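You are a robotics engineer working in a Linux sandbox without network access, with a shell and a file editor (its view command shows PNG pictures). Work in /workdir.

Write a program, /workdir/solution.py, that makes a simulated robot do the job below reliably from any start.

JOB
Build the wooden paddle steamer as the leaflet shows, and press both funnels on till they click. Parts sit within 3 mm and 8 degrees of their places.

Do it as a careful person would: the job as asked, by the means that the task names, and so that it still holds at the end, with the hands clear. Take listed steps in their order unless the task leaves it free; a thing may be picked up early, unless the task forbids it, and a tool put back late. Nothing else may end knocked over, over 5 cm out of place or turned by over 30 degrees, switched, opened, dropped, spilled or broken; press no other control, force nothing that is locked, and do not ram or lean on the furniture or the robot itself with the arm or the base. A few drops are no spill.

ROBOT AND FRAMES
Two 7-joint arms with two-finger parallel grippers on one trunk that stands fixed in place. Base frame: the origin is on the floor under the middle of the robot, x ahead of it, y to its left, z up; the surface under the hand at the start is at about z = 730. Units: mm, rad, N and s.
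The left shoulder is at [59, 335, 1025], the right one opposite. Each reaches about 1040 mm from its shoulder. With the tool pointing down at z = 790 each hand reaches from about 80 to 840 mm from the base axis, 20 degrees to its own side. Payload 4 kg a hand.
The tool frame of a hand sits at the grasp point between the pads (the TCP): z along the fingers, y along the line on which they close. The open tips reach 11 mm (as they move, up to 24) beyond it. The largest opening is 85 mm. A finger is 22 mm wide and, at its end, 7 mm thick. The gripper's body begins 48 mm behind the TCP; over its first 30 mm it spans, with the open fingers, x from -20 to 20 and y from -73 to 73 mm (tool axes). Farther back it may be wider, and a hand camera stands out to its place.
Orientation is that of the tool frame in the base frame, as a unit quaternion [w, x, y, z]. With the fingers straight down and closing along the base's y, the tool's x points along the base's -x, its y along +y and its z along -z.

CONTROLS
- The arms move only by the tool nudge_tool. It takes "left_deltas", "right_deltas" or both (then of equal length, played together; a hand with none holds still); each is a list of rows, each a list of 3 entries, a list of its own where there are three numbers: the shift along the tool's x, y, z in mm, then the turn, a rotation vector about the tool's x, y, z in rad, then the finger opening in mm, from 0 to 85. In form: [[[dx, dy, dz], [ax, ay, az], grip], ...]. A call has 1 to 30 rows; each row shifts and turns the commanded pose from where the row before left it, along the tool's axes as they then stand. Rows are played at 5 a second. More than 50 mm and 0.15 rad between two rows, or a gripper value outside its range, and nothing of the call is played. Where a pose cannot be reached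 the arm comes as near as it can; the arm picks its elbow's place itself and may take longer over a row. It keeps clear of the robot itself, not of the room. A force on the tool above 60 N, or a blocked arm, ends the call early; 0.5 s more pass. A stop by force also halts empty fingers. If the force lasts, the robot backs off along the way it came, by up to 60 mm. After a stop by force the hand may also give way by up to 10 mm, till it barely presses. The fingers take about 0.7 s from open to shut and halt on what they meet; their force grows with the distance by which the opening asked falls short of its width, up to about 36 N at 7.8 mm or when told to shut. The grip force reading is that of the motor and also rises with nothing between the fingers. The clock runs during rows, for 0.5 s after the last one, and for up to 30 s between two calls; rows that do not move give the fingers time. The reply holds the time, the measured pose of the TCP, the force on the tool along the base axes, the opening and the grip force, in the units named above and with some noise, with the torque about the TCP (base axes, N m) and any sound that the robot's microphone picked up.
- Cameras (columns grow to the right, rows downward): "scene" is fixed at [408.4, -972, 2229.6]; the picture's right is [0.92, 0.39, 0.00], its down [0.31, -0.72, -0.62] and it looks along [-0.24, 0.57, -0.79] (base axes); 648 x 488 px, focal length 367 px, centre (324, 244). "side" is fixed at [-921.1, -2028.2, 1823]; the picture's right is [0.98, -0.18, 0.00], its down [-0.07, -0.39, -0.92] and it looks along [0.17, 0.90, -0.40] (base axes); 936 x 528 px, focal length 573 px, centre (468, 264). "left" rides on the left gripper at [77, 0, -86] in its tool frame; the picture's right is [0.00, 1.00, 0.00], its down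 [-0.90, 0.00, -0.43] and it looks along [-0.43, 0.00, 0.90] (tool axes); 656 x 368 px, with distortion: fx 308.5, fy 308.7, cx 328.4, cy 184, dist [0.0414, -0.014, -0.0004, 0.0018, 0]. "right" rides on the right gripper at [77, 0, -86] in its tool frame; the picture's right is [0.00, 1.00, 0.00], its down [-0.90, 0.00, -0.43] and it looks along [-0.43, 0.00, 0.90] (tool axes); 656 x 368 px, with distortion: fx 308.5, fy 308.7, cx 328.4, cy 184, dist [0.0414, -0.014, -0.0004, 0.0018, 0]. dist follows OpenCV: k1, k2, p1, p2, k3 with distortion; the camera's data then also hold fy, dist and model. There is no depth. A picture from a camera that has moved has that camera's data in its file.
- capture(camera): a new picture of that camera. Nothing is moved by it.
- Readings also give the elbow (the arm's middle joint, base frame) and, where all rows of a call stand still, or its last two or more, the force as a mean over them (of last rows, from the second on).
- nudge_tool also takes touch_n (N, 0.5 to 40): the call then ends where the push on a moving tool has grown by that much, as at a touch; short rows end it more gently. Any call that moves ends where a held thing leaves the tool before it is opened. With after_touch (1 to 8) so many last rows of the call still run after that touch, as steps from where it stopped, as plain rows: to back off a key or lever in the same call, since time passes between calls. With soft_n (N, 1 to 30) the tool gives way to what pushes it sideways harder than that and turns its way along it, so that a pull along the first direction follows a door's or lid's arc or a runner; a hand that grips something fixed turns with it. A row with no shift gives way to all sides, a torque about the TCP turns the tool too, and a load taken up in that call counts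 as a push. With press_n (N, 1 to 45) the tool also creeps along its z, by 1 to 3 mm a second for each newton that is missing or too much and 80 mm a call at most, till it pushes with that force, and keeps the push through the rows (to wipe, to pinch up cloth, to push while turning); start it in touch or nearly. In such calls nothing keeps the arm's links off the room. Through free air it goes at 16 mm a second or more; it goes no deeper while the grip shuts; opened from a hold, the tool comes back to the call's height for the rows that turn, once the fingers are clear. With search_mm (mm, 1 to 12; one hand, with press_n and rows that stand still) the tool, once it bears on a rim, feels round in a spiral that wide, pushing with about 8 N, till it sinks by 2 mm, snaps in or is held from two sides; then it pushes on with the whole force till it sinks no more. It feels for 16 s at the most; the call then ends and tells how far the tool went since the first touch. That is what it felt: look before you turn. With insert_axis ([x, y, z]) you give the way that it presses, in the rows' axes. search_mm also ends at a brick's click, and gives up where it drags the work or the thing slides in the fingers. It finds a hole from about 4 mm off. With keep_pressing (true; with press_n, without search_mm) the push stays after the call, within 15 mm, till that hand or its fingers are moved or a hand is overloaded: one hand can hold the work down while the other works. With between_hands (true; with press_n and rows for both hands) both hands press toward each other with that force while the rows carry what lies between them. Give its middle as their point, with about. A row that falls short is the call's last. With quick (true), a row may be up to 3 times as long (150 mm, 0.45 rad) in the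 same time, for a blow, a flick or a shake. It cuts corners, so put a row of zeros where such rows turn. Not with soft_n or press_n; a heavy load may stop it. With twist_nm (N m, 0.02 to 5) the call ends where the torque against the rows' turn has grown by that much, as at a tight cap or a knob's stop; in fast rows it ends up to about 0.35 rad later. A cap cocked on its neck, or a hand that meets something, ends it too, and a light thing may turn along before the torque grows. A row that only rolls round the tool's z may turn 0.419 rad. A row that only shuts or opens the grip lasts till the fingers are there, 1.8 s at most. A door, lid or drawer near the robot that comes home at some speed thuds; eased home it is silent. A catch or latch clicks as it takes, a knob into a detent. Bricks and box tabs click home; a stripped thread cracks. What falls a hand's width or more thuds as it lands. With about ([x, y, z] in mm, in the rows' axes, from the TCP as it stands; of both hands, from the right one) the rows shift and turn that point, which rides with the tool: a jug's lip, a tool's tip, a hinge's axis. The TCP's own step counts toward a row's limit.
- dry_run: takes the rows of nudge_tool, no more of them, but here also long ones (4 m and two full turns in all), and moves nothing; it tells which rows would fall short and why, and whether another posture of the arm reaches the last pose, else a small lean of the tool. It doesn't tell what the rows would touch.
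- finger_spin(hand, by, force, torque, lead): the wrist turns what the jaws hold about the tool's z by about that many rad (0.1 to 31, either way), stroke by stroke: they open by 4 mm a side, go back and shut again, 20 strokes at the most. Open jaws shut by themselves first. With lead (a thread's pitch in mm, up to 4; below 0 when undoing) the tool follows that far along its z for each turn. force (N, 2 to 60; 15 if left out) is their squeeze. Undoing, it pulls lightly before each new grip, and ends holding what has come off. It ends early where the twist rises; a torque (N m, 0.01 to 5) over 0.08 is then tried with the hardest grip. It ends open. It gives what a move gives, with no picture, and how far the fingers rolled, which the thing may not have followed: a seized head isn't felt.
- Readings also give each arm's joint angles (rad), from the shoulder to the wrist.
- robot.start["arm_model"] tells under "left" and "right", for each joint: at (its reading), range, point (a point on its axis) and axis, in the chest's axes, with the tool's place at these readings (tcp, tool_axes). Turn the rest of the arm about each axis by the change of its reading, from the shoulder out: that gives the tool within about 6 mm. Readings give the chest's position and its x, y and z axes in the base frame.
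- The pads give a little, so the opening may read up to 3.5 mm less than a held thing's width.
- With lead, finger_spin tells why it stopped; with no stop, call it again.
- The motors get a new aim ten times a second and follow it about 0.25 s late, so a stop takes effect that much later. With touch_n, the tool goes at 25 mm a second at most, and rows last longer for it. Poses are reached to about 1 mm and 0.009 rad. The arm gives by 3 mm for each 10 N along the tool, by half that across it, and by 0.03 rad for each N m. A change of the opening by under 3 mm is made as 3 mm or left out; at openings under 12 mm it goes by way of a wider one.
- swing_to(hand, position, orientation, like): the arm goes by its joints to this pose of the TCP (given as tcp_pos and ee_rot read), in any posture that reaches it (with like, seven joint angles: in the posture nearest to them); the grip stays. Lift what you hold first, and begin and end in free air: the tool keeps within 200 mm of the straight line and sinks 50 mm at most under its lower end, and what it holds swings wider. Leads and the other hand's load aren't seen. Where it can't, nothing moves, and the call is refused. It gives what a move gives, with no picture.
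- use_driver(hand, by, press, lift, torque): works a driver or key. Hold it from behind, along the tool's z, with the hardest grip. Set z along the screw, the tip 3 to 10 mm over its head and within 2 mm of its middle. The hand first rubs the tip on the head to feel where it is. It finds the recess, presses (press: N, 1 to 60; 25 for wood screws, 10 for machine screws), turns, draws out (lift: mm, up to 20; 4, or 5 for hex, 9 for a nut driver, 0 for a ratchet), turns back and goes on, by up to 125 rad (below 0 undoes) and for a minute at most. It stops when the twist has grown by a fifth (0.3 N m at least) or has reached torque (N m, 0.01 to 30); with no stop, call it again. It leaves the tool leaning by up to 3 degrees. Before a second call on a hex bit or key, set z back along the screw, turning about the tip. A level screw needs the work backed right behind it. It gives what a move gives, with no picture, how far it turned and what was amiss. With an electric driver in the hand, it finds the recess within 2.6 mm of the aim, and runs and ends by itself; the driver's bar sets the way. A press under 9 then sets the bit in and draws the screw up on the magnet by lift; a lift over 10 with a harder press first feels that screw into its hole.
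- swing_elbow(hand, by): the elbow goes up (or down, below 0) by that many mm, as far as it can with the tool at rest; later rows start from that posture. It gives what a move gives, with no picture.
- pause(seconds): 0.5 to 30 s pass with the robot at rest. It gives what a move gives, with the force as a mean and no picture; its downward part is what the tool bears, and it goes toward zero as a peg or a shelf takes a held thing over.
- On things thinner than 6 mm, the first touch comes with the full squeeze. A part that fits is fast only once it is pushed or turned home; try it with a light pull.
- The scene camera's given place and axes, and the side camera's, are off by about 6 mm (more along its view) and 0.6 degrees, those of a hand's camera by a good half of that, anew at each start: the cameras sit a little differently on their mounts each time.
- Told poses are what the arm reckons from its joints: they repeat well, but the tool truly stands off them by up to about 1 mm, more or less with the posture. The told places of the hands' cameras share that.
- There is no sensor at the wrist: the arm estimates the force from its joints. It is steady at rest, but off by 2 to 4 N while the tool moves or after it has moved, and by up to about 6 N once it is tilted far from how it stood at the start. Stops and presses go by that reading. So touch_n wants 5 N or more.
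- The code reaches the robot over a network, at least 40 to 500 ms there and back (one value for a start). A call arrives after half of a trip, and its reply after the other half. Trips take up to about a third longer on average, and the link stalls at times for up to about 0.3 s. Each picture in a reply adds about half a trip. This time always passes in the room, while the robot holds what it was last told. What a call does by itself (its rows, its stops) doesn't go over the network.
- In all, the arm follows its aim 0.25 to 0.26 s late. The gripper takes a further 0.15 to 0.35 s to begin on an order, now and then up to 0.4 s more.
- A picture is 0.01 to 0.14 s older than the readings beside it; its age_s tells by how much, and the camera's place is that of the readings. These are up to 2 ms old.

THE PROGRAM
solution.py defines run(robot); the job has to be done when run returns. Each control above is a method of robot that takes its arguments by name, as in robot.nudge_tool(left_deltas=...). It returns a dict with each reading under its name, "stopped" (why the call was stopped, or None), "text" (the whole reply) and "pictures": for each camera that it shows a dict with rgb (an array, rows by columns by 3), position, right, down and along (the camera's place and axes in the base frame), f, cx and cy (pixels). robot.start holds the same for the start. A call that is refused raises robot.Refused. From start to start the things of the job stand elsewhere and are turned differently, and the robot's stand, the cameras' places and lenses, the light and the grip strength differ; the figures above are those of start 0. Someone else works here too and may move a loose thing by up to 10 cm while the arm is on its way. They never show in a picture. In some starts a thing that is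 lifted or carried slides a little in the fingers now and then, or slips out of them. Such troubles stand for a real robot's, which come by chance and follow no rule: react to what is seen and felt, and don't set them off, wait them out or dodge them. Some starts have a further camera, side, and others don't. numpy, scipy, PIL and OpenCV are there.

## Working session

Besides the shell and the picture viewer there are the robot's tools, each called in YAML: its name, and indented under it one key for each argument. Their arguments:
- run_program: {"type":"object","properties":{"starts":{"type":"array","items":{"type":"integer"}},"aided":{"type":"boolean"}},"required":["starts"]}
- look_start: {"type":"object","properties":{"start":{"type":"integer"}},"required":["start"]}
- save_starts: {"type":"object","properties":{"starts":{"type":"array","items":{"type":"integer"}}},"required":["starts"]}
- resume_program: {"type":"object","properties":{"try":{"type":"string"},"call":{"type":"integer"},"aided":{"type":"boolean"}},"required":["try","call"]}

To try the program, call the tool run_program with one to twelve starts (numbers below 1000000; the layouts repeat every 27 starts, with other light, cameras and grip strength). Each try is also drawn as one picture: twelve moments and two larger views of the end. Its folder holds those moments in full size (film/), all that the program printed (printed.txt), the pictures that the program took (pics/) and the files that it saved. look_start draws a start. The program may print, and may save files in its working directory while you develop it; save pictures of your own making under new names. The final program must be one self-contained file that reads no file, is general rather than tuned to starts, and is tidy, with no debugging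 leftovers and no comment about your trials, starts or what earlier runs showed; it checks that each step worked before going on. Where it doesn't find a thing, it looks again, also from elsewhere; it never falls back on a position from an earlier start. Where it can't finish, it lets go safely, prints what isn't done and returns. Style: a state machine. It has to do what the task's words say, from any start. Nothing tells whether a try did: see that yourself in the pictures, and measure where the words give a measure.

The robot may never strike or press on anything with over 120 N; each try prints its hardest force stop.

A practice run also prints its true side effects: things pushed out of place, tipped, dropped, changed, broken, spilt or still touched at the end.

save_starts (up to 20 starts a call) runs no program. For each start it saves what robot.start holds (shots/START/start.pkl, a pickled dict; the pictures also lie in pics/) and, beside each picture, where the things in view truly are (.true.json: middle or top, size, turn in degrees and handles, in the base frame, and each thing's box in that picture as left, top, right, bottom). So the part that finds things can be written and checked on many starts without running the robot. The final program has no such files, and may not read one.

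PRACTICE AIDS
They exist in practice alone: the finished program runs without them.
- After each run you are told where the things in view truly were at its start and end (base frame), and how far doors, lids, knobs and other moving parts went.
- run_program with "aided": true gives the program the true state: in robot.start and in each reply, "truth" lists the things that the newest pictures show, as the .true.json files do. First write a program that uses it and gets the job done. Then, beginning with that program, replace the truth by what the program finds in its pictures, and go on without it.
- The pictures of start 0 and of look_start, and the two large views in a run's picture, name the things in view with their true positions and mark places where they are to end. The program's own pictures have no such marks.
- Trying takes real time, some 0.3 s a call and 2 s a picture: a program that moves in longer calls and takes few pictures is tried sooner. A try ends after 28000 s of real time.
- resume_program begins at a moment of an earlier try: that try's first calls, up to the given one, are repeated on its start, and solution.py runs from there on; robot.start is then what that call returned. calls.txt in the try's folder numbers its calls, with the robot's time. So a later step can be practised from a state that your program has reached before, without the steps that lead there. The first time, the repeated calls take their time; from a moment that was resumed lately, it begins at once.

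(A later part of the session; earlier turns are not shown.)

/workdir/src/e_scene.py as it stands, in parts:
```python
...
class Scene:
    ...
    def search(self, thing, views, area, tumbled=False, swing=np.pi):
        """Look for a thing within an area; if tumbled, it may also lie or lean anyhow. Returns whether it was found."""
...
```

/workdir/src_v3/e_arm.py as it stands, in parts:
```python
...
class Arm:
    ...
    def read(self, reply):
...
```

```bash
cd /workdir && sed -n 1,300p src/f_job.py
```

```text
# ---------------------------------------------------------------- the job

TRAVEL_MARGIN = 12.0
MOST_SETBACKS = 10
FAIR_PRICE = 11.0
SLANT = 0.95  # A long, low part that is let go at this slant settles on its foot.


class OutOfReach(Trouble):
    """A dry run found no way; nothing has moved."""


def camera_pose(arm, eye, spin, tilt):
    """The tool's pose that puts its camera at eye, looking down, tilted toward its own side of the hand."""
    fingers_off = angle(arm.told_mount[:3, 2], EZ)
    R = attitude(spin, -(fingers_off + tilt) * rot(EZ * spin) @ EY)
    return within_reach(arm, frame(eye - R @ arm.told_mount[:3, 3], R))


def rest_pose(arm):
    return frame(arm.shoulder * (1, 1, 0) + (340, 170 * arm.side, TABLE + 290), attitude(0.3 * arm.side))


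class Job:
    """The states of the job; each returns the next one, or None at the end."""

    def __init__(self, robot):
        self.arms = [Arm(robot, "right", -1), Arm(robot, "left", 1)]
        self.arm, self.scene, self.surveyed = self.arms[0], Scene(), False
        self.part = self.plan = self.seat = None    # what is moved, how, and to which pose on the hull, if to any
        self.turn = self.offset = None              # from the part's pose to the plan's, and from pictures to readings
        self.gripped = self.held = self.put = None  # the part in the tool frame, at first and now; the tool at the seat
        self.spot = None                            # where to look first for what is missing
        self.failed = []
        self.setbacks = self.misses = self.most_placed = 0

    def after(self, state):
        """The state that follows trouble in this one."""
        placed = len(self.scene.seated())
        self.setbacks = 1 if placed > self.most_placed else self.setbacks + 1
        self.most_placed = max(placed, self.most_placed)
        if state == self.withdraw:
            return self.report
        if state == self.give_up:
            return self.withdraw
        return self.recover if self.setbacks <= MOST_SETBACKS else self.give_up

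    # ---- moving about

    def obstacles(self, middle, *without):
        return Terrain(self.scene.items(*without), middle, 700, 3.0, (TRAVEL_MARGIN,))

    def path(self, arm, start, goal, opening, held=None):
        """A route over all that is known; a long one also keeps high enough for what may not be."""
        body = hand_shape(round(opening)).surface[::2]
        if held is not None:
            body = np.vstack([body, apply(held, self.part.kind.shape.surface[::7])])
        terrain = self.obstacles((start[:3, 3] + goal[:3, 3]) / 2, self.part if held is not None else None)
        if np.linalg.norm(goal[:2, 3] - start[:2, 3]) > 60:
            np.maximum(terrain.layers, TABLE + (128 if held is None else 63), out=terrain.layers)
        return route(arm, start, goal, terrain, body, TRAVEL_MARGIN)

    def travel(self, arm, goal, opening):
        """Go somewhere with an empty hand, which takes its new opening once it is clear."""
        poses = self.path(arm, arm.pose, goal, max(opening, arm.opening))
        if not arm.reaches(poses):
            raise OutOfReach(f"the {arm.name} arm finds no way")
        if abs(opening - arm.opening) > 1:
            rise = [pose for pose in poses if np.linalg.norm(pose[:2, 3] - arm.pose[:2, 3]) < 1]
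            if rise:
                arm.move(*rise)
            poses, arm.opening = poses[len(rise):] or poses[-1:], opening
        arm.move(*poses)

    def make_way(self, arm):
        """Move the other arm aside."""
        for other in self.arms:
            if other is not arm and apart(other.pose, rest_pose(other))[0] > 30:
                self.travel(other, rest_pose(other), other.opening)

    def look_from(self, arm, eye, spin=0.0, tilt=0.0):
        pose = camera_pose(arm, np.asarray(eye, float), spin, tilt)
        clearance = self.obstacles(pose[:3, 3]).gaps(apply(pose, hand_shape(FULL_OPENING).surface)).min()
        self.make_way(arm)
        self.travel(arm, within_reach(arm, shifted(pose, EZ * max(0, 25 - clearance))), FULL_OPENING)
        return arm.look()

    def tour(self, spot):
        """Pictures of a spot from up to three sides."""
        arms = sorted(self.arms, key=lambda arm: np.linalg.norm(arm.shoulder - spot) - 100 * (arm is self.arm))
        views, twist = [], 0.2 * (self.setbacks % 3 - 1)
        for arm, (spin, tilt) in product(arms, ((1.2, -0.4), (0, 0.25), (-1.2, -0.4), (0, -0.3))):
            sight = rot(EZ * (spin + twist)) @ (np.sin(tilt + 0.1), 0, -np.cos(tilt + 0.1))
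            if len(views) < 3:
                with suppress(OutOfReach):
                    views.append(self.look_from(arm, spot - 320 * sight, spin + twist, tilt))
                    self.arm = arm
        if not views:
            raise Trouble("no camera gets there")
        return views

    # ---- finding things

    def unfold(self):
        """Bring an arm whose shoulder or wrist is bent the other way round into the usual posture."""
        for arm in self.arms:
            if min(arm.joints[1], arm.joints[5]) < 0:
                self.make_way(arm)
                with suppress(arm.robot.Refused):
                    arm.swing(shifted(rest_pose(arm), (50, -80 * arm.side, 30)))
        return self.survey

    def survey(self):
        """Find the board and the hull, calibrate both cameras on the hull, then find the leaflet and the parts."""
        self.scene = scene = Scene()
        wide = []
        for arm in self.arms:
            self.arm, arm.mount = arm, arm.told_mount
            for x, y in ((590, 20), (560, -150), (590, 250), (420, 50)):
                wide.append(self.look_from(arm, (x - 10 * self.setbacks, y * arm.side, TABLE + 480), tilt=0.17))
                if scene.hull or self.find_hull(wide):
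                    break
            else:
                raise Trouble("the hull was not found")
            wide.append(self.calibrate_camera(arm, wide[-1]))
        scene.board.pose = shifted(scene.board.pose, EZ * (scene.hull.pose[2, 3] - scene.board.pose[2, 3]))
        scene.check(scene.board, wide, (8, 8, 0.1, 0.001, 0.001, 0.02))
        scene.search(Thing(LEAFLET_STAND), wide, (scene.board.pose @ frame((0, 230, 0)), 250, 80), swing=0.25)
        scene.find_parts(wide, (scene.board.pose, 380, 162))
        self.surveyed = True
        return self.look_around if scene.missing() else self.choose

    def find_hull(self, views):
        scene, hull = self.scene, Thing(HULL)
        if not scene.board:
            scene.find_board(views)
        if scene.board and scene.search(hull, views, (scene.board.pose, 260, 160)):
            scene.hull = hull
        return bool(scene.hull)

    def calibrate_camera(self, arm, first):
        """Take three more pictures for it, and return the one that shows this arm's half of the board."""
        scene = self.scene
        board, ahead = scene.board.pose, yaw_of(scene.board.pose) + np.pi / 2
        views = [self.look_from(arm, apply(board, (-255 * arm.side, -15, 330)), ahead)]
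        for turn in (1, -1):
            views.append(self.look_from(arm, scene.hull.middle + board[:3, :3] @ (-70 * turn, 0, 210), ahead + 1.2 * turn, -0.35))
        scene.move(scene.hull, calibrate(arm, [first] + views, HULL.shape, scene.hull.pose))
        scores = [agreement(HULL.shape, scene.hull.pose, view, [])[0] for view in [first] + views]
        note(arm.name, "mount", arm.mount[:3, 3], np.degrees(rotvec(arm.mount[:3, :3] @ arm.told_mount[:3, :3].T)), "hull", show(scene.hull.pose), np.array(scores))  #D
        if min(scores) < FOUND - 0.02 * self.setbacks:
            raise Trouble(f"the {arm.name} camera's pictures of the hull disagree")
        return views[0]

    def look_around(self):
        """See what has changed where something went wrong; while anything is missing, look farther afield."""
        scene = self.scene
        places = [(0, 0), (-250, 0), (250, 0)] + [(-420, -60), (-200, -260), (200, -260), (420, -60)] * (self.setbacks > 1)
        spots = [apply(scene.board.pose, (x, y, 0)) for x, y in places]
        if self.spot is not None:
            spots = [self.spot] + sorted(spots, key=lambda spot: np.linalg.norm(spot - self.spot))
        for spot in spots:
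            views = self.tour(np.r_[spot[:2], TABLE + 30])
            scene.review(views)
            scene.find_parts(views, (frame(spot), 210, 210), tumbled=True)
            for part in [part for kind in KIT for part in scene.loose(kind)]:
                scene.note_seat(part)
            if not scene.missing():
                break
        scene.least_merit = max(0.8 * scene.least_merit, GONE) if scene.missing() else FOUND
        self.spot = None
        return self.choose

    # ---- planning

    def choose(self):
        """Take the leaflet's next place, and the part and grip that suit it best."""
        scene = self.scene
        self.plan = None
        for self.part in scene.of(FUNNEL):
            if self.part.seat is not None and not self.part.clicked and self.part.presses < 2:
                return self.press
        self.part = None
        if not scene.open_steps():
            return self.inspect
        step = scene.open_steps()[0]
        tasks = [(part, scene.hull.pose @ seat) for kind, seat in step for part in scene.loose(kind)]
        for limit in (FAIR_PRICE, np.inf):
            if any(self.adopt(scene.loose(kind), scene.hull.pose @ seat @ kind.turns, True, limit) for kind, seat in step):
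                return self.approach
            for part, seat in tasks * (self.setbacks < MOST_SETBACKS):
                if any(self.adopt([part], *stopover, limit) for stopover in self.stopovers(part, seat, limit - 1)):
                    self.setbacks += 1
                    return self.approach
        if not tasks or self.setbacks >= MOST_SETBACKS:
            raise Trouble(f"no {step[0][0].name} can be taken")
        self.setbacks += 1
        self.part = tasks[self.setbacks % len(tasks)][0]
        return self.push

    def site(self, part, poses, gaps):
        return Site(part.kind, poses, self.scene.items(part), gaps, self.failed)

    def adopt(self, parts, goals, on_hull, limit):
        """Take up the best plan that brings one of the parts to one of the goals and passes a dry run."""
        sites = [(part, self.site(part, part.like_poses(), TAKING), self.site(part, goals, PUTTING)) for part in parts]
        for _ in range(5):
            options = [(plan, part) for part, *ends in sites for plan in plans(self.arms, part.kind, *ends, limit)]
            if not options:
                return False
            plan, part = min(options, key=lambda option: option[0].price + 0.3 * (option[0].arm is not self.arm))
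            self.plan, self.part, self.arm, self.turn = plan, part, plan.arm, inv(part.pose) @ plan.start
            self.seat = inv(self.scene.hull.pose) @ plan.goal if on_hull else None
            note("==", part.kind.name, plan.arm.name, round(plan.price, 1), "w", plan.grip.width, "lean", [round(np.degrees(angle(-EZ, (T @ plan.grip.tool)[:3, 2]))) for T in (plan.start, plan.goal)], plan.grip.tool[:3, 3], plan.opening, plan.release, "" if on_hull else "STOPOVER " + show(plan.goal))  #D
            if self.feasible():
                return True
            self.failed += [(plan.arm, pose @ plan.grip.tool) for pose in (plan.start, plan.goal)]
        return False

    def feasible(self):
        arm, plan = self.arm, self.plan
        take, put = plan.start @ plan.grip.tool, plan.goal @ plan.grip.tool
        lifted, hover = shifted(take, EZ * plan.lift), shifted(put, EZ * (self.part.kind.depth + HOVER))
        self.make_way(arm)
        poses = self.path(arm, arm.pose, self.over_part(), plan.opening) + [take, lifted]
        return arm.reaches(poses + self.path(arm, lifted, hover, plan.grip.width, inv(plan.grip.tool)) + [put])

    def stopovers(self, part, seat, limit):
        """Where to put down a part that no grip brings straight to its seat, so that a new grip gets it further."""
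        scene, kind, uprightness = self.scene, part.kind, part.pose[2, 2]
        nearest = [seat @ kind.turns]
        if kind is FLAGSTAFF and np.linalg.norm(part.pose[:3, 3] - seat[:3, 3]) > 5:
            nearest.append(seat @ even_turns(24))
            yield nearest[-1], True
        for spot in scene.free_spots(part):
            targets = [self.site(part, poses, PUTTING) for poses in nearest]
            attitudes = [R for R in kind.attitudes if R[2, 2] > min(uprightness, 0.7) - 0.5]
            for poses in filter(None, (scene.free_poses(part, spot, R) for R in attitudes)):
                there, turns = self.site(part, poses, TAKING), kind.turns if poses[0][2, 2] > UPRIGHT else kind.turns[:1]
                onward = next(filter(None, (plans(self.arms, kind, there, target, limit) for target in targets)), [])
                if onward:
                    poses = [plan.start @ turn for plan in onward[:8] for turn in turns]
                    yield poses, False
                    targets.append(self.site(part, poses, PUTTING))
            if uprightness < -0.7:
                for poses in filter(None, (scene.free_poses(part, spot, rot(side * SLANT * EY)) for side in (1, -1))):
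                    yield poses, False

    # ---- taking a part

    def take_pose(self):
        return self.part.pose @ self.turn @ self.plan.grip.tool

    def over_part(self):
        """The hand just above the part, ready to go down round it."""
        take = self.take_pose()
        top = apply(self.part.pose, self.part.kind.shape.corners)[:, 2].max()
        tips = apply(take, EZ * tip_reach(self.plan.opening))[2]
        return within_reach(self.arm, shifted(take, EZ * max(45, top + 22 - tips)))

    def approach(self):
        """Go over the part and see it from close by."""
        arm, part, planned = self.arm, self.part, self.take_pose()
        self.spot = part.middle
        self.travel(arm, self.over_part(), self.plan.opening)
        view = arm.look()
        if not self.scene.check(part, [view]):
            self.scene.forget(part)
            raise Trouble(f"the {part.kind.name} is not where it was")
        self.offset = arm.pose @ inv(view.tool)
        if np.greater(apart(planned, self.take_pose()), (5, 0.12)).any() and self.setbacks < MOST_SETBACKS:
            self.setbacks += 1
            return self.choose
        return self.grasp

    def grasp(self):
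        """Go down round the part, feeling for anything in the way, and shut the fingers."""
        arm, part, plan = self.arm, self.part, self.plan
        take = self.offset @ self.take_pose()
        self.failed.append((arm, take))
        way = [within_reach(arm, shifted(take, EZ * z)) for z in np.linspace(arm.pose[2, 3] - take[2, 3], 0, 8)]
        arm.move(way[0])
        if arm.feel(*way, step=5, force=9):
            arm.feel(take, step=3, force=9)
        note("at take", show(inv(take) @ arm.pose), arm.force)  #D
        if np.greater(apart(arm.pose, take), (3, 0.05)).any():
            raise Trouble("the fingers did not get down round the part")
        view = arm.look()
        if not self.scene.check(part, [view], np.multiply(part.spread, 0.6), FAINT):
            raise Trouble(f"the {part.kind.name} is not between the fingers")
        arm.open_to(0)
        note("width", arm.width, arm.force)  #D
        if not (arm.holding and -4 < arm.width - plan.grip.width < 2):
            arm.open_to(plan.opening)
            raise Trouble("the fingers did not close on the part as planned")
        self.failed.pop()
        self.held = self.gripped = self.squared(inv(view.tool) @ part.pose @ self.turn)
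        arm.clicked, self.misses = False, 0
```

```bash
cd /workdir && sed -n 300,560p src/f_job.py; cat src/z_dev.py
```

```text
        arm.clicked, self.misses = False, 0
        return self.carry

    def squared(self, held):
        """A part's pose in the tool frame after the pads have centred and squared it."""
        planned = inv(self.plan.grip.tool)
        change = held @ inv(planned)
        centre = apply(planned, self.part.kind.shape.middle * EZ)
        shift = (apply(change, centre) - centre) * (1, 0, 1)
        return twisted(planned, np.r_[shift, rotvec(change[:3, :3]) * EY], centre)

    def carry(self):
        """Lift the part and bring it over its goal."""
        arm, plan = self.arm, self.plan
        arm.rise(plan.lift, step=10)
        height = 25 + (self.part.kind.peg if self.seat is None else self.part.kind.depth)
        hover = within_reach(arm, shifted(plan.goal @ inv(self.held), EZ * height))
        inject(self, hover)  #D
        arm.move(*self.path(arm, arm.pose, hover, plan.grip.width, self.held))
        return self.set_down if self.seat is None else self.align

    def see_held(self, view):
        """Measure how the part sits in the fingers: since the grip, it may have slid and swung under its weight."""
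        shape, pads = self.part.kind.shape, apply(view.tool, EZ * (tip_reach(self.plan.grip.width) - 8))
        across = view.tool[:3, 1]
        level = unit(np.cross(across, EZ))
        axes = np.column_stack([level, across, np.cross(level, across)])

        def tried(start, spread):
            pose = fit(shape, start, [view], [], spread, (4, 3, 2, 2), axes, pads)[0]
            return agreement(shape, pose, view, [])[0], pose

        firm, loose = (0.5, 0.6, 0.8, 0.005, 0.012, 0.005), (0.6, 0.6, 3, 0.005, 0.06, 0.005)
        score, pose = tried(view.tool @ self.gripped, firm)
        starts = [twisted(view.tool @ self.gripped, np.r_[-drop * EZ, swing * across], pads)
                  for drop, swing in product((-9, -6, -3, 0, 3, 6, 9, 13), (-0.1, 0, 0.1))] + [view.tool @ self.held]
        best, slid = max((tried(start, loose) for start in starts), key=rating)
        note("held", round(score, 2), show(inv(view.tool) @ pose @ inv(self.gripped)), round(best, 2), show(inv(view.tool) @ slid @ inv(self.gripped)))  #D
        if best > max(1.2 * score, 0.3):
            pose = slid
        self.held, self.part.pose = inv(view.tool) @ pose, pose

    # ---- putting it down

    def sight(self):
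        """See the held part and the hull, and work out the tool's pose at the seat. Returns how the part stands to it."""
        arm, scene = self.arm, self.scene
        view = arm.look()
        self.see_held(view)
        if not (scene.check(scene.hull, [view], SLIGHT, FAINT) or scene.check(scene.hull, [view])):
            raise Trouble("the hull is not where it was")
        goal = scene.hull.pose @ self.seat
        if not self.part.kind.fold:
            goal = goal @ yawed(yaw_of(inv(goal) @ self.part.pose))
        self.put = arm.as_told(view, goal @ inv(self.held))
        note("   off", show(inv(goal) @ self.part.pose))  #D
        return inv(goal) @ self.part.pose

    def align(self):
        """Bring the part square over its pins, by pictures that show both."""
        arm, kind = self.arm, self.part.kind
        for attempt in range(4):
            off = self.sight()
            around = Terrain(self.scene.items(self.part), self.put[:3, 3], 340, 1.0, (0,))
            if around.gaps(apply(self.put, hand_shape(self.plan.grip.width).surface)).min() < -4:
                self.failed.append((arm, self.put))
                raise Trouble(f"the hand has no room the way it holds the {kind.name}")
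            miss = np.linalg.norm(off[:2, 3]) + np.linalg.norm(rotvec(off[:3, :3])) * 0.5 * kind.shape.radius
            if attempt and miss < 1.5 and off[2, 3] < kind.depth + HOVER + 3:
                break
            if arm.feel(shifted(self.put, EZ * (kind.depth + HOVER - 2)), step=5, force=12):
                return self.back_off
        return self.insert

    def insert(self):
        """Lower the part onto its pins, feeling for them where it hangs, and push it home."""
        arm, kind = self.arm, self.part.kind

        def height():
            return arm.pose[2, 3] - self.put[2, 3]

        arm.feel(shifted(self.put, EZ * (height() - 2)), shifted(self.put, -2 * EZ), step=max(2, height() / 24), force=12)
        note("insert", arm.pose[:3, 3] - self.put[:3, 3], arm.force)  #D
        searched = False
        for _ in range(6):
            before = height()
            arm.push_down(12, min(30, 4 + int(max(before, 0) / 2)))
            stuck = before - height() < 2
            if height() < 4 or stuck and searched:
                break
            if stuck:
                arm.push_down(10, search_mm=3 + self.misses)
                searched = True
        note("left", arm.pose[:3, 3] - self.put[:3, 3])  #D
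        if height() < 4 and (kind is FUNNEL and not arm.clicked or height() > 2):
            arm.push_down(20)
        if kind is FUNNEL and arm.clicked or self.misses > 1 and height() < 4 or self.sight()[2, 3] < 4:
            return self.release
        return self.back_off

    def back_off(self):
        """Lift the part clear of its pins for another try."""
        arm, kind = self.arm, self.part.kind
        self.misses += 1
        if self.misses > 3:
            self.failed.append((arm, self.put))
            raise Trouble(f"the {kind.name} does not go onto its pins")
        arm.rise(max(self.put[2, 3] + kind.depth + HOVER + 5 - arm.pose[2, 3], 8), step=8)
        return self.align

    def let_go(self, pose):
        self.part.pose, self.spot = pose, pose[:3, 3]
        self.arm.open_to(self.plan.release)
        self.held = None
        self.arm.move(shifted(self.arm.pose, -RETREAT * self.arm.pose[:3, 2]), step=15)
        self.arm.rise(38)

    def release(self):
        """Let go, and see that the part has stayed in its place."""
        arm, part, scene = self.arm, self.part, self.scene
        home = scene.hull.pose @ self.seat
        part.clicked, part.spread = arm.clicked, LEANING
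        self.let_go(home)
        view = arm.look()
        scene.check(scene.hull, [view], SLIGHT)
        scene.move(part, scene.hull.pose @ self.seat)
        if part.kind is FUNNEL and part.clicked or scene.check(part, [view], (2, 2, 2, 0.02, 0.02, 0.05)):
            scene.note_seat(part)
        if part.seat is None:
            raise Trouble(f"the {part.kind.name} does not yet stand as the leaflet shows")
        return self.choose

    def set_down(self):
        """Put the part down for a new grip."""
        arm, goal = self.arm, self.plan.goal
        view = arm.look()
        self.see_held(view)
        put = arm.as_told(view, goal @ inv(self.held))
        arm.move(shifted(put, EZ * (self.part.kind.peg + 10)), step=15)
        arm.feel(shifted(put, -4 * EZ), step=2, force=7)
        self.let_go(view.tool @ inv(arm.as_told(view, view.tool)) @ arm.pose @ self.held)
        return self.look_around

    # ---- with shut fingers

    def come_over(self, arm, pose):
        """Bring the shut fingers over a pose at the part, and look. Returns the pose as the picture corrects it."""
        scene, part = self.scene, self.part
        self.arm, self.spot = arm, part.middle
        self.make_way(arm)
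        self.travel(arm, within_reach(arm, shifted(pose, 35 * EZ)), 0)
        view = arm.look()
        if not (scene.check(part, [view]) if part.seat is None else scene.check(scene.hull, [view], SLIGHT, FAINT)):
            raise Trouble(f"the {part.kind.name} is not where it was")
        return shifted(pose, apply(arm.as_told(view, np.eye(4)), part.middle) - self.spot)

    def press(self):
        """Press on top of a funnel, harder and harder, till it clicks."""
        funnel = self.part
        funnel.presses += 1
        top = apply(funnel.pose, EZ * FUNNEL.shape.corners[:, 2].max())
        arm = min(self.arms, key=lambda arm: np.linalg.norm(arm.shoulder - top) - 60 * (arm is self.arm))
        R = within_reach(arm, frame(top + 45 * EZ, attitude(0)))[:3, :3]
        touch = self.come_over(arm, frame(top - R[:, 2] * tip_reach(0), R))
        arm.clicked = False
        arm.move(shifted(touch, 10 * EZ), step=15)
        arm.feel(shifted(touch, -4 * EZ), step=2, force=8)
        for force in (20, 28, 36, 45):
            if not arm.clicked:
                arm.push_down(force)
        funnel.clicked = arm.clicked
        arm.rise(30)
        return self.choose

    def push(self):
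        """Push a part that no grip suits into the open, or over."""
        options = self.scene.pushes(self.arms, self.part)
        if not options:
            raise Trouble(f"the fingers cannot get at the {self.part.kind.name}")
        _, arm, start, way = min(options, key=lambda option: option[0]
                                 + 3 * sum(apart(option[2], pose)[0] < 15 for _, pose in self.failed))
        note("== push", self.part.kind.name, show(start), way)  #D
        self.failed.append((arm, start))
        start = self.come_over(arm, start)
        arm.feel(start, step=4, force=9)
        if arm.pose[2, 3] < start[2, 3] + 4:
            arm.feel(shifted(arm.pose, way), step=4, force=12)
        arm.rise(50)
        self.scene.things.remove(self.part)
        return self.look_around

    # ---- trouble and the end

    def recover(self):
        """Put back what is still held; then rise and look."""
        arm = self.arm
        if self.held is not None and arm.holding:
            self.plan.goal, self.plan.release, self.seat = self.plan.start, self.plan.opening, None
            self.plan.lift = self.part.kind.depth + LIFT_OFF
            return self.carry
        if self.held is not None:
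            self.spot, self.held = arm.pose[:3, 3], None
            self.scene.things.remove(self.part)
        for arm in self.arms:
            if arm.pose[2, 3] < TABLE + 220:
                arm.rise(50)
        return self.look_around if self.surveyed else self.unfold

    def inspect(self):
        """See the whole steamer once more."""
        scene = self.scene
        views = self.tour(scene.hull.middle)
        scene.review(views)
        for part in scene.seated():
            score, share = scene.rate(part, part.pose, views)
            note("inspect", part.kind.name, round(score, 2), round(share, 2))  #D
            if score < 0.1 and share > 0.5 and not part.clicked:
                part.seat, self.spot = None, part.middle
                raise Trouble(f"the {part.kind.name} has left its place")
        return self.withdraw

    def give_up(self):
        """Lower what is still held till it rests on something, and let go."""
        arm = self.arm
        if self.held is not None and arm.holding:
            down = shifted(arm.pose, EZ * (TABLE - arm.pose[2, 3]))
            arm.feel(down, step=5, force=7)
            self.let_go(arm.pose @ self.held)
        return self.withdraw

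    def withdraw(self):
        for arm in self.arms:
            self.travel(arm, rest_pose(arm), arm.opening)
        return self.report

    def report(self):
        scene = self.scene
        undone = [f"the {kind.name} is not in its place" for step in scene.open_steps() for kind, _ in step]
        undone += ["a funnel has not clicked" for part in scene.seated() if part.kind is FUNNEL and not part.clicked]
        print("Not done: " + "; ".join(undone) if undone else "The steamer is built.")


def run(robot):
    robot = recorded(robot)  #D
    job = Job(robot)
    state = job.unfold
    while state:
        try:
            state = state()
        except (Trouble, robot.Refused) as trouble:
            note("TROUBLE", state.__name__, trouble, show(job.arm.pose))  #D
            print(f"{state.__name__}: {trouble}")
            state = job.after(state)


import pickle, time, traceback
np.set_printoptions(suppress=True, linewidth=200, precision=2)
LAST, LOG, VERBOSE = {}, [], []
CLOCK = [0, 0.0]
def note(*a):
    line = " ".join(map(str, [f"[{CLOCK[0]} {CLOCK[1]:.0f}s]"] + [round(float(x), 2) if isinstance(x, (float, np.floating)) else x for x in a]))
    LOG.append(line)
    if VERBOSE or str(a[0]).startswith(("END", "INJECT")): print(line[:170], flush=True)
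def show(T):
    return "(%.1f %.1f %.1f|%.1f %.1f %.1f)" % (*T[:3, 3], *np.degrees(rotvec(T[:3, :3])))
def extra(reply):
    known = ("time_s", "left_", "right_", "chest", "truth", "left joints", "right joints")
    return [l[:110] for l in reply["text"].splitlines() if l.strip() and not l.startswith(known)]
class recorded:
    log = []
    def __init__(s, robot):
        s.robot, s.start, s.Refused = robot, robot.start, robot.Refused
        s.keep("start", {}, robot.start)
    def keep(s, name, args, reply):
        r = dict(reply)
        r["pictures"] = {c: {k: v for k, v in p.items() if k != "rgb"} for c, p in (reply.get("pictures") or {}).items()}
        s.log.append((name, args, r))
    def __getattr__(s, name):
        def call(**args):
            reply = getattr(s.robot, name)(**args)
            CLOCK[0] += 1; CLOCK[1] = reply.get("time_s", CLOCK[1])
            LAST.clear(); LAST.update(reply)
            s.keep(name, args, reply)
            if name == "nudge_tool" and ("heard" in reply or any(w in reply["text"].lower() for w in ("reach", "left the", "short"))): note("!", extra(reply))
            return reply
        return call
DROP = {}
DROPPED = {}
def inject(job, hover):
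    arm, kind = job.arm, job.part.kind
    key = len(job.scene.seated())
    rng = np.random.default_rng([key, int(abs(job.scene.board.pose[1, 3]) * 10)])
    if key in DROPPED or rng.random() >= DROP.get(kind.name, 0): return
    DROPPED[key] = 1
    rows = arm.rows(job.path(arm, arm.pose, hover, job.plan.grip.width, job.held), 45, 0.145)
    rows = rows[:max(2, int(len(rows) * rng.uniform(0.15, 0.75)))]
    for r in rows[-2:]: r[2] = min(85.0, job.plan.grip.width + 10.0)
    note("INJECT", kind.name, len(rows))
    arm.play(rows)
KEPT = dict(views={}, fits={})
def keep_fits():
    global agreement
    names = {id(k.shape): k.name for k in list(KIT) + [HULL, BOARD, LEAFLET_STAND]}
    ag, lk = agreement, Arm.look
    def agreement(shape, T, view, others):
        r = ag(shape, T, view, others)
        KEPT["fits"].setdefault(CLOCK[0], []).append((names[id(shape)], T, view.number, [(names[id(a)], b) for a, b in others], r))
        return r
    def look(arm):
        v = lk(arm); v.number = CLOCK[0]
        KEPT["views"][v.number] = dict(arm=arm.name, mount=arm.mount, told=arm.told_mount, width=min(round(arm.width), 85), tint=arm.board_tint, pose=arm.pose)
        return v
    Arm.look = look
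_run = run
def run(robot):
    t = time.process_time()
    keep_fits()
    try:
        _run(robot)
    except Exception:
        print(traceback.format_exc()[-900:])
    finally:
        note("END cpu", round(time.process_time() - t))
        pickle.dump(recorded.log, open("rec.pkl", "wb"))
        open("log.txt", "w").write("\n".join(LOG) + "\n")
        pickle.dump(KEPT, open("kept.pkl", "wb"))
```

```bash
cd /workdir && cat lg.py rundir.py; python lg.py 25.9 0 2000 'TROUBLE|==|INJECT|found|dry' | cut -c1-200 | head -90
```

```text
import sys,re
from rundir import rundir
a,b=(int(x) for x in sys.argv[2:4]) if len(sys.argv)>2 else (0,10**6)
for l in open(rundir(sys.argv[1])+'/log.txt'):
    m=re.match(r'\[(\d+) ',l)
    if m and a<=int(m[1])<=b and (len(sys.argv)<5 or re.search(sys.argv[4],l)): print(l.rstrip()[:190])
import glob
def rundir(r):
    r=str(r);a,_,b=r.partition('.')
    return sorted(glob.glob(f'/workdir/runs/{int(a):03d}_start{b or "*"}'))[0]
[7 16s]    found (611.6 49.2 739.2|-0.1 -0.0 -85.6) up [ 0. -0.  1.]
[30 56s]    found (844.7 67.8 729.0|-0.0 -0.0 -85.8) up [0. 0. 1.]
[30 56s]    found (772.3 -56.0 738.2|-0.1 -0.2 -82.8) up [0. 0. 1.]
[30 56s]    found (787.6 -202.0 738.4|0.2 -0.0 -74.1) up [-0.  0.  1.]
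[30 56s]    found (713.0 -207.3 738.4|-0.0 -0.0 -85.7) up [ 0. -0.  1.]
[30 56s]    found (754.2 326.6 737.6|-0.1 -0.0 -85.0) up [ 0. -0.  1.]
[30 56s]    found (553.9 326.7 737.6|-0.1 0.0 -77.4) up [ 0. -0.  1.]
[30 56s]    found (590.5 -236.5 738.3|-0.0 0.0 -95.7) up [ 0. -0.  1.]
[30 56s]    found (648.9 -217.3 738.3|-0.1 0.0 -84.5) up [ 0. -0.  1.]
[30 56s]    found (614.0 326.2 737.9|0.0 0.1 -92.3) up [-0. -0.  1.]
[30 56s]    found (755.0 178.1 737.6|0.4 -0.0 -87.8) up [-0.  0.  1.]
[30 56s]    found (682.5 351.3 737.7|0.2 -0.0 -85.7) up [-0.  0.  1.]
[30 56s]    found (680.0 379.6 759.5|-0.0 0.1 -85.2) up [-0. -0.  1.]
[30 56s]    found (684.5 324.9 759.7|0.1 0.1 9.5) up [-0.  0.  1.]
[30 56s] == saloon block left 3.6 w 50 lean [32, 32] [-6.76  0.   31.44] 66 60
[40 97s] INJECT saloon block 6
[41 100s] TROUBLE carry the part slipped out of the fingers (712.1 -9.1 843.4|115.3 -103.8 33.3)
[52 116s]    found (712.5 -18.9 739.8|0.0 0.1 -91.3) up [-0. -0.  1.]
[52 116s] == saloon block right 2.7 w 50 lean [16, 16] [ 3.52  0.   38.99] 59 60
[75 170s] == sun deck left 1.5 w 56 lean [8, 8] [-1.61  0.   22.74] 72 66
[87 191s] INJECT sun deck 6
[88 193s] TROUBLE carry the part slipped out of the fingers (693.1 123.2 850.4|126.2 -119.8 9.4)
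[99 208s]    found (700.9 124.1 739.2|0.0 0.0 -84.9) up [-0. -0.  1.]
[99 208s] == push sun deck (679.4 230.9 768.2|166.3 68.9 0.0) [ 31.82 -31.82   0.  ]
[116 252s]    found (706.5 97.5 738.9|0.1 0.1 -88.6) up [-0. -0.  1.]
[116 252s] == push sun deck (687.8 205.0 763.9|166.3 68.9 0.0) [ 31.82 -31.82   0.  ]
[133 295s]    found (707.2 69.5 739.0|0.2 0.1 -91.0) up [-0.  0.  1.]
[133 295s] == push sun deck (689.8 177.7 763.9|166.3 68.9 0.0) [ 31.82 -31.82   0.  ]
[150 338s]    found (710.0 42.6 738.8|0.0 0.2 -91.5) up [-0. -0.  1.]
[150 338s] == push sun deck (693.2 150.6 763.9|166.3 68.9 0.0) [ 31.82 -31.82   0.  ]
[167 378s]    found (712.1 16.6 739.0|0.1 0.0 -91.9) up [-0.  0.  1.]
[167 378s] == push sun deck (695.4 124.9 764.0|166.3 68.9 0.0) [ 31.82 -31.82   0.  ]
[184 420s]    found (714.4 -9.9 739.2|0.1 0.1 -92.3) up [-0.  0.  1.]
[184 420s] == push sun deck (717.0 -118.4 764.2|149.7 100.0 0.0) [17.22 41.57  0.  ]
[203 468s]    found (713.1 21.6 738.2|0.0 0.0 -92.5) up [-0.  0.  1.]
[203 468s] == push sun deck (697.1 129.7 764.0|166.3 68.9 0.0) [ 31.82 -31.82   0.  ]
[222 514s]    found (714.6 -3.7 739.1|0.1 -0.0 -92.8) up [-0.  0.  1.]
[222 514s] == push sun deck (722.4 112.3 766.1|158.7 31.6 -5.1) [ 17.22 -41.57   0.  ]
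[226 542s] TROUBLE push the sun deck is not where it was (722.8 112.8 800.3|158.5 32.0 -5.2)
[237 554s] TROUBLE choose no sun deck can be taken (721.9 -23.6 975.9|147.3 -100.6 21.0)
```

```bash
cd /workdir && cat t27.py; python t27.py 25.7 486 | cut -c1-200 | head -120
```

```text
from tr import *
r=sys.argv[1];C=Cache(r);on=False
for l in open(rundir(r)+'/log.txt').read().splitlines():
    c=int(l[1:].split()[0])
    if '== flagstaff' in l and c>=int(sys.argv[2]): on=True
    if '== mast' in l: on=False
    if on and re.search('==|check flag|held|off|seat flag|TROUBLE|width',l):
        T=truths(C,c,'flagstaff');H=truths(C,c,'hull')
        print(l[:125], ('TRUE yaw %d tilt %d'%(T[0]['yaw']-(H[0]['yaw'] if H else 0),T[0]['tilt'])) if T else '')
[498 1113s] == flagstaff left 10.4 w 14 lean [16, 79] [18.84 10.87 20.49] 30 24  TRUE yaw 51 tilt 94
[503 1148s]    check flagstaff 0.6 0.79 (0.1 0.0 1.1|-0.5 -0.3 0.0) TRUE yaw 51 tilt 94
[506 1154s]    check flagstaff 0.46 0.69 (-0.2 -0.0 -0.1|0.4 0.3 -0.0) TRUE yaw 51 tilt 94
[507 1156s] width 13.6 [-1.2  0.9 -0.9] TRUE yaw 51 tilt 94
[510 1161s] held 0.42 (-0.7 0.1 0.4|-0.0 0.8 0.1) 0.51 (-1.0 0.2 0.3|-0.0 -4.1 0.1) TRUE yaw 161 tilt 1
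[510 1161s]    off (-1.0 -0.6 38.3|-0.5 0.6 -0.0) TRUE yaw 161 tilt 1
[512 1163s] held 0.43 (-0.6 0.1 0.4|0.0 0.5 0.2) 0.56 (-1.1 0.1 0.5|-0.0 -3.9 0.1) TRUE yaw 161 tilt 0
[512 1163s]    off (1.2 1.2 17.3|2.2 -3.9 -0.1) TRUE yaw 161 tilt 0
[514 1165s] held 0.42 (-0.4 0.1 0.4|-0.0 0.8 0.2) 0.49 (-0.6 0.1 0.2|0.0 2.3 0.2) TRUE yaw 161 tilt 4
[514 1165s]    off (-0.9 -1.1 20.7|-2.0 4.1 -0.1) TRUE yaw 161 tilt 4
[516 1167s] held 0.43 (-0.5 0.1 0.5|-0.0 0.6 0.2) 0.53 (-1.7 0.1 0.2|-0.0 -1.4 0.2) TRUE yaw 161 tilt 1
[516 1167s]    off (1.5 1.2 17.4|1.4 -2.1 -0.2) TRUE yaw 161 tilt 1
[520 1178s] ! ['the left tool went since the first touch: [-3.5, 0.9, -6.0]', 'stopped in row 5 (left hand): the held thing l TRUE yaw 220 tilt 90
[520 1178s] TROUBLE insert the part slipped out of the fingers (633.2 171.7 816.8|85.7 -69.1 72.3) TRUE yaw 220 tilt 90
[531 1196s]    seat flagstaff (32.1 112.2 -45.1|-53.2 103.3 -113.5) TRUE yaw 220 tilt 90
[531 1196s] == flagstaff left 18.5 w 14 lean [17, 74] [  3.85 -21.83  19.6 ] 30 19  TRUE yaw 220 tilt 90
[536 1233s]    check flagstaff 0.76 0.95 (0.0 0.5 -0.4|-0.1 -0.1 -0.0) TRUE yaw 220 tilt 90
[539 1238s]    check flagstaff 0.73 0.98 (-0.4 0.4 -0.2|-0.1 0.1 -0.0) TRUE yaw 220 tilt 90
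[540 1240s] width 13.6 [-0.8 -0.7 -1.2] TRUE yaw 220 tilt 90
[544 1251s] held 0.48 (-0.2 -0.0 0.2|-0.1 0.2 0.1) 0.48 (-0.3 -0.1 0.2|-0.1 0.3 0.1) TRUE yaw 8 tilt 0
[544 1251s]    off (-0.9 -1.8 38.0|0.1 -0.1 -0.2) TRUE yaw 8 tilt 0
[546 1254s] held 0.41 (-0.2 -0.0 0.2|-0.1 0.2 0.2) 0.41 (-0.3 -0.0 0.2|-0.1 0.3 0.2) TRUE yaw 8 tilt 0
[546 1254s]    off (0.6 -1.1 18.3|0.0 -0.1 0.0) TRUE yaw 8 tilt 0
[549 1263s] ! ['the left tool went since the first touch: [-0.1, 0.9, -6.6]', 'stopped in row 5 (left hand): the held thing l TRUE yaw 213 tilt 90
[549 1263s] TROUBLE insert the part slipped out of the fingers (623.5 149.1 815.0|-5.2 105.5 3.7) TRUE yaw 213 tilt 90
[561 1285s]    seat flagstaff (-71.1 187.0 -45.5|-48.3 108.8 -117.8) TRUE yaw 213 tilt 90
[561 1285s] == flagstaff left 19.1 w 14 lean [17, 74] [  3.85 -21.83  19.6 ] 30 19  TRUE yaw 213 tilt 90
[566 1322s]    check flagstaff 0.76 0.98 (0.2 0.6 -0.8|-0.1 0.1 -0.0) TRUE yaw 213 tilt 90
[569 1327s]    check flagstaff 0.78 0.98 (0.1 0.4 0.3|-0.1 -0.1 -0.0) TRUE yaw 213 tilt 90
[570 1329s] width 13.6 [-0.5  0.5 -0.8] TRUE yaw 213 tilt 90
[574 1340s] held 0.44 (-0.3 0.0 0.3|0.0 0.5 -0.1) 0.44 (-0.5 -0.0 0.3|0.0 0.9 -0.0) TRUE yaw 0 tilt 0
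[574 1340s]    off (0.7 -1.0 38.9|-0.4 0.0 0.2) TRUE yaw 0 tilt 0
[576 1342s] held 0.44 (-0.3 0.0 0.3|0.0 0.5 -0.0) 0.44 (-0.6 0.0 0.6|0.0 0.7 -0.1) TRUE yaw 0 tilt 1
[576 1342s]    off (1.2 -2.0 18.9|0.0 -0.1 0.5) TRUE yaw 0 tilt 1
[578 1344s] held 0.43 (-0.3 0.0 0.3|0.0 0.5 -0.0) 0.44 (-0.6 0.0 0.6|0.0 0.7 -0.0) TRUE yaw -1 tilt 1
[578 1344s]    off (-0.8 -0.0 19.1|0.0 -0.1 -0.4) TRUE yaw -1 tilt 1
[581 1361s] ! ['the left tool went since the first touch: [1.9, 3.0, -9.0]', 'stopped in row 5 (left hand): the held thing le TRUE yaw 274 tilt 90
[581 1361s] TROUBLE insert the part slipped out of the fingers (623.6 150.2 814.6|-8.1 105.3 6.0) TRUE yaw 274 tilt 90
[593 1382s]    seat flagstaff (-120.2 173.6 -46.4|-81.7 59.3 -77.8) TRUE yaw 274 tilt 90
[593 1382s] == push flagstaff (800.0 206.9 764.8|135.6 90.6 11.7) [17.22 41.57  0.  ] TRUE yaw 274 tilt 90
[597 1420s]    check flagstaff 0.75 1.0 (-0.1 0.1 0.4|-0.1 -0.0 -0.0) TRUE yaw 274 tilt 90
[610 1440s]    seat flagstaff (-136.0 184.0 -45.7|-83.5 54.5 -73.5) TRUE yaw -81 tilt 90
[610 1440s] == push flagstaff (815.7 226.7 764.8|135.6 90.6 11.7) [17.22 41.57  0.  ] TRUE yaw -81 tilt 90
[614 1477s]    check flagstaff 0.75 1.0 (0.3 0.4 0.2|-0.2 0.3 -0.0) TRUE yaw -81 tilt 90
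[627 1497s]    seat flagstaff (-155.7 196.2 -45.7|-100.9 30.2 -82.1) TRUE yaw -73 tilt 90
[627 1497s] == push flagstaff (835.1 251.9 765.0|135.6 90.6 11.7) [17.22 41.57  0.  ] TRUE yaw -73 tilt 90
[631 1535s]    check flagstaff 0.79 1.0 (1.0 -0.2 -0.1|-0.5 0.9 0.1) TRUE yaw -73 tilt 90
[644 1554s]    seat flagstaff (-182.9 206.2 -45.6|-100.9 17.3 -74.1) TRUE yaw -59 tilt 90
[644 1554s] == push flagstaff (844.4 350.8 766.2|163.4 32.5 20.3) [ 17.22 -41.57   0.  ] TRUE yaw -59 tilt 90
[648 1590s]    check flagstaff 0.78 0.96 (-0.1 -0.5 -0.9|-0.9 1.2 0.1) TRUE yaw -59 tilt 90
[661 1611s]    seat flagstaff (-165.7 222.7 -56.2|-88.2 38.5 -59.2) TRUE yaw -60 tilt 98
[661 1611s] TROUBLE push the fingers cannot get at the flagstaff (879.6 279.3 976.2|-125.9 105.4 -31.7) TRUE yaw -60 tilt 98
```

```bash
cd /workdir && cat tr.py | head -40; ls runs | tail -60 | tr '\n' ' '; cat > t34.py <<'E'
import glob,re,sys
for d in sorted(glob.glob('/workdir/runs/*')):
    try: L=open(d+'/log.txt').read().splitlines()
    except: continue
    on=False
    for l in L:
        if '== ' in l:
            m=re.search(r'== (mast|flagstaff) (\w+) ([\d.]+) w (\d+) lean \[(\d+), (\d+)\]',l)
            on=bool(m and abs(int(m[5])-int(m[6]))>3 and 'STOP' not in l); head=d[-12:]+' '+l[:90]
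        elif on and re.search('insert|push |left \[|TROUBLE|seat',l):
            if head: print(head); head=None
            print('      ',l[:120])
            if 'seat' in l or 'TROUBLE' in l: on=False
E
python t34.py | tail -110
```

```text
from dev import *
import re
TN={'steamer funnel':'funnel','steamer hull':'hull','steamer project board':'board'}
def truths(C,c,name):
    t=C.log[c][2].get('truth') or []
    if isinstance(t,dict): t=t.get('things',[])
    return [x for x in t if TN.get(x['name'],x['name'])==name]
def held_events(run):
    C=Cache(run);L=open(rundir(run)+'/log.txt').read().splitlines();out=[]
    for l in L:
        c=int(l[1:].split()[0])
        if ' == ' in l: name=re.search(r'== (.*) (left|right)',l)[1]
        if '] width' in l: ref=c+1
        if '] held ' in l and c in C.d['fits']: out.append((name,ref,c,l))
    return C,out
def in_tool(C,c,name):
    v=C.d['views'][c];T=truths(C,c,name)
    if not T: return None
    t=min(T,key=lambda t:np.linalg.norm(t['centre']-v['pose'][:3,3]))
    return apply(inv(v['pose']),t['centre']),t['tilt'],t['yaw']
if __name__=='__main__':
  for run in sys.argv[1:]:
    C,E=held_events(run)
    for name,ref,c,l in E:
        a,b=in_tool(C,ref,name),in_tool(C,c,name)
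        if a is None or b is None: print(run,c,name,'no truth');continue
        m=re.search(r'held (\S+) (\(.*?\)) (\S+) (\(.*?\))',l);d=b[0]-a[0]
        if np.linalg.norm(d)>1.8 or float(m[3])>1.12*float(m[1]) or b[1]>1: print(run,c,name,'true',d.round(1),'tilt',b[1],'|',m[1],m[3],m[4])
013_start3 013_start4 014_start1 014_start2 014_start3 014_start4 014_start5 014_start6 015_start10 015_start11 015_start12 015_start13 015_start14 015_start7 015_start8 015_start9 016_start11 016_start13 016_start4 016_start9 017_start0 017_start1 017_start2 017_start3 018_start15 018_start16 018_start17 018_start18 018_start19 018_start20 018_start21 018_start22 021_start1 021_start2 021_start21 021_start23 022_start1 022_start3 023_start1 023_start4 023_start5 023_start6 024_start24 024_start25 024_start26 024_start27 024_start28 024_start29 024_start30 024_start31 024_start32 024_start33 024_start34 024_start35 025_start10 025_start11 025_start12 025_start7 025_start8 025_start9 s/017_start3 [533 1046s] == flagstaff left 10.9 w 14 lean [9, 82] [ 3.71 21.04 17.41] 30 24 
       [548 1102s] insert True [-0.11  0.44 13.03] [-2.4  1.1  4.1]
       [549 1105s] push 12 {}  [-2.5  1.1 12.1] 822.4
       [550 1110s] push 10 {'search_mm': 3}  sank and bears again, or is held from [-1.3  1.9  2.4] 812.9
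       [551 1112s] push 12 {}  [-1.6  3.  10.7] 811.2
       [551 1112s] left [-1.21 -1.76  1.83]
       [556 1118s]    seat flagstaff (1.7 -0.4 -0.5|-0.3 -0.3 122.3)
/018_start18 [273 565s] == mast left 7.7 w 16 lean [24, 65] [19.84  0.   76.93] 32 26 
       [278 603s] TROUBLE approach the mast is not where it was (662.0 203.0 863.5|135.7 92.5 -29.1)
/018_start18 [298 664s] == mast left 5.1 w 16 lean [8, 55] [16.25 -0.   82.08] 32 26 
       [315 721s] insert False [ 0.92  0.42 -0.12] [-1.4  0.4  5.1]
       [316 723s] push 12 {}  [-1.1  0.2  9.6] 873.0
       [316 723s] left [ 1.02  0.52 -0.32]
       [321 728s]    seat mast (-0.8 -0.3 -0.4|-0.1 0.3 0.0)
s/021_start2 [506 905s] == mast left 7.1 w 16 lean [24, 65] [19.89  0.   74.6 ] 32 26 
       [523 960s] insert False [ 0.88  0.06 -0.9 ] [-2.8 -0.2  2.6]
       [524 961s] push 12 {}  [-2.7  1.7 11.8] 869.5
       [524 961s] left [ 1.68 -0.74 -1.2 ]
       [529 965s]    seat mast (-0.5 1.1 -0.1|-0.1 0.1 0.0)
/021_start21 [370 715s] == flagstaff left 11.5 w 14 lean [9, 82] [ 3.71 21.04 17.41] 30 24 
       [385 773s] insert False [-0.53 -0.19 -0.01] [-0.6 -1.7  2.2]
       [386 774s] push 12 {}  [-0.7 -1.6 12.1] 807.5
       [386 774s] left [-0.63  0.01 -0.21]
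       [391 780s]    seat flagstaff (1.5 -0.2 -0.4|-0.1 0.0 117.6)
/021_start23 [647 1991s] == mast left 8.6 w 16 lean [32, 57] [19.63 -0.   76.57] 32 26 
       [663 2050s] insert True [ 0.73 -0.02 12.4 ] [ 2.8 -3.  -3.1]
       [664 2053s] push 12 {}  [ 1.9 -2.3 11.3] 878.9
       [665 2070s] push 10 {'search_mm': 3}  [ 3.  -1.8  3.5] 875.8
       [666 2073s] push 12 {}  [ 2.6 -0.9 12. ] 875.3
       [666 2073s] left [5.43 2.08 8.5 ]
       [674 2082s] insert False [-0.14 -0.54 -1.03] [ 2.8 -2.1 -0.8]
       [675 2084s] push 12 {}  [ 0.4 -1.4 11.5] 859.6
       [675 2084s] left [ 0.36 -1.24 -1.33]
       [680 2089s]    seat mast (-0.4 -0.1 -0.5|0.0 -0.0 0.0)
s/022_start1 [394 672s] == mast left 11.9 w 14 lean [5, 48] [11.95  0.   26.09] 30 19 
       [405 691s] TROUBLE carry the part slipped out of the fingers (677.8 15.0 885.5|-113.3 136.1 -4.4)
s/022_start1 [445 787s] == mast left 7.2 w 16 lean [24, 65] [19.89  0.   74.6 ] 32 26 
       [460 842s] insert True [ 0.76 -1.15 14.07] [-0.4  2.  -1. ]
       [461 845s] push 12 {}  [-3.6  3.9 12.2] 864.6
       [461 845s] left [ 0.36 -0.85 -0.03]
       [466 849s]    seat mast (-0.2 -0.4 0.1|-0.1 -0.0 -0.0)
s/022_start3 [472 940s] == mast left 7.2 w 16 lean [24, 65] [19.89  0.   74.6 ] 32 26 
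       [487 1000s] insert False [-0.78 -1.18  2.31] [-1.3  2.2  6.3]
       [488 1001s] push 12 {}  [-1.8  3.1 11.9] 866.2
       [488 1001s] left [-0.38 -1.68  2.11]
       [489 1003s] push 20 {}  [-1.7  3.2 19. ] 865.0
       [494 1008s]    seat mast (-0.6 -0.3 0.5|0.1 -0.1 0.0)
s/023_start1 [533 922s] == flagstaff left 10.2 w 14 lean [9, 82] [ 3.71 21.04 17.41] 30 24 
       [548 973s] insert False [-0.06  0.16  1.12] [-5.3  7.   6.6]
       [549 975s] push 12 {}  [-5.6  7.3 11.3] 809.0
       [549 975s] left [-0.06  0.26  0.92]
       [554 979s]    seat flagstaff (1.8 -0.0 -0.1|-0.1 0.1 119.7)
s/023_start5 [459 712s] == flagstaff left 20.3 w 14 lean [17, 74] [ 3.85 21.83 19.6 ] 30 19 
       [475 767s] insert False [-0.18 -0.19  0.15] [3.9 0.  2.2]
       [476 769s] push 12 {}  [ 2.2  0.8 11.6] 809.9
       [476 769s] left [-0.38 -0.19 -0.05]
       [481 773s]    seat flagstaff (-0.7 1.1 -0.6|0.2 -0.0 -165.8)
s/023_start5 [545 920s] == flagstaff left 3.4 w 14 lean [16, 56] [14.49  0.   24.56] 30 24 
       [560 977s] insert False [-0.17  0.2   1.68] [-1.4  1.7  5.7]
       [561 978s] push 12 {}  [-1.7  1.4 11.5] 816.2
       [561 978s] left [-0.17  0.2   1.58]
       [566 982s]    seat flagstaff (0.2 -0.0 0.1|-0.0 0.0 -152.7)
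/025_start10 [494 1013s] == mast left 16.4 w 14 lean [24, 68] [20.32 -0.   21.47] 23 24 
       [504 1038s] TROUBLE carry the part slipped out of the fingers (647.2 44.9 924.2|-127.0 80.9 -35.8)
/025_start10 [543 1124s] == mast left 4.1 w 16 lean [61, 32] [ 8.51  0.   79.23] 32 26 
       [548 1133s] TROUBLE approach the mast is not where it was (539.7 418.1 831.0|102.4 79.9 -60.9)
/025_start10 [559 1147s] == mast left 7.2 w 16 lean [24, 65] [19.89  0.   74.6 ] 32 26 
       [574 1206s] insert [-0.2  -0.77  2.31] [-3.9 -2.2  8.4]
       [575 1208s] push 12 {}  [-4.2 -1.8 11. ] 865.2
       [575 1208s] left [-0.5  -0.87  2.21]
       [576 1210s] push 20 {}  [-6.1 -1.5 20. ] 864.9
       [581 1215s]    seat mast (-0.6 -0.3 0.4|0.1 -0.1 0.0)
/025_start11 [491 891s] == flagstaff left 18.1 w 14 lean [16, 76] [-20.78  -7.56  21.77] 23 24 
       [508 952s] insert [-0.32  0.86  1.48] [-3.7  1.7  9. ]
       [509 953s] push 12 {}  [-3.9  1.6 12.5] 813.9
       [509 953s] left [-0.32  0.96  1.28]
       [514 957s]    seat flagstaff (0.4 0.1 -0.7|-0.2 0.0 7.0)
/025_start12 [636 1461s] == mast left 7.1 w 16 lean [24, 65] [19.89  0.   74.6 ] 32 26 
       [651 1520s] insert [-0.07  0.23 -0.27] [-1.1  0.4  4.4]
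       [652 1521s] push 12 {}  [-2.7  1.6 11.4] 865.5
       [652 1521s] left [-0.37 -0.27 -0.47]
       [657 1526s]    seat mast (0.2 -0.2 -0.1|-0.1 0.0 0.0)
s/025_start7 [455 1014s] == mast left 8.7 w 16 lean [16, 73] [19.59  0.   74.82] 32 26 
       [470 1072s] insert [ 0.39 -0.85  1.63] [1.5 1.1 6.5]
       [471 1073s] push 12 {}  [ 0.   2.3 11.8] 865.0
       [471 1073s] left [ 0.09 -0.75  1.43]
       [476 1078s]    seat mast (-0.2 -0.2 0.0|0.0 0.0 -0.0)
s/025_start7 [498 1113s] == flagstaff left 10.4 w 14 lean [16, 79] [18.84 10.87 20.49] 30 24 
       [518 1172s] insert [-0.44  0.31 11.05] [2.2 0.6 0.6]
       [519 1174s] push 12 {}  [ 0.1  2.6 12.2] 822.5
       [520 1178s] TROUBLE insert the part slipped out of the fingers (633.2 171.7 816.8|85.7 -69.1 72.3)
s/025_start7 [531 1196s] == flagstaff left 18.5 w 14 lean [17, 74] [  3.85 -21.83  19.6 ] 30 19 
       [547 1257s] insert [ 0.72  0.08 12.8 ] [ 1.1  0.  -0.2]
       [548 1260s] push 12 {}  [-1.2  0.3 12.2] 821.7
       [549 1263s] TROUBLE insert the part slipped out of the fingers (623.5 149.1 815.0|-5.2 105.5 3.7)
s/025_start7 [561 1285s] == flagstaff left 19.1 w 14 lean [17, 74] [  3.85 -21.83  19.6 ] 30 19 
       [579 1347s] insert [-0.07 -1.37 13.07] [ 0.3 -0.1  2.5]
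       [580 1350s] push 12 {}  [-0.4 -0.2 11. ] 823.5
       [581 1361s] TROUBLE insert the part slipped out of the fingers (623.6 150.2 814.6|-8.1 105.3 6.0)
s/025_start8 [582 1191s] == mast left 7.2 w 16 lean [24, 65] [19.89  0.   74.6 ] 32 26 
       [597 1244s] insert [ 0.16 -0.11  0.46] [-2.   7.1  0.7]
       [598 1245s] push 12 {}  [-3.3  8.1 11. ] 864.2
       [598 1245s] left [ 0.96 -0.31 -0.34]
       [603 1250s]    seat mast (-0.8 0.6 0.3|-0.0 -0.1 -0.0)/workdir/t34.py:10: SyntaxWarning: invalid escape sequence '\['
  elif on and re.search('insert|push |left \[|TROUBLE|seat',l):
```

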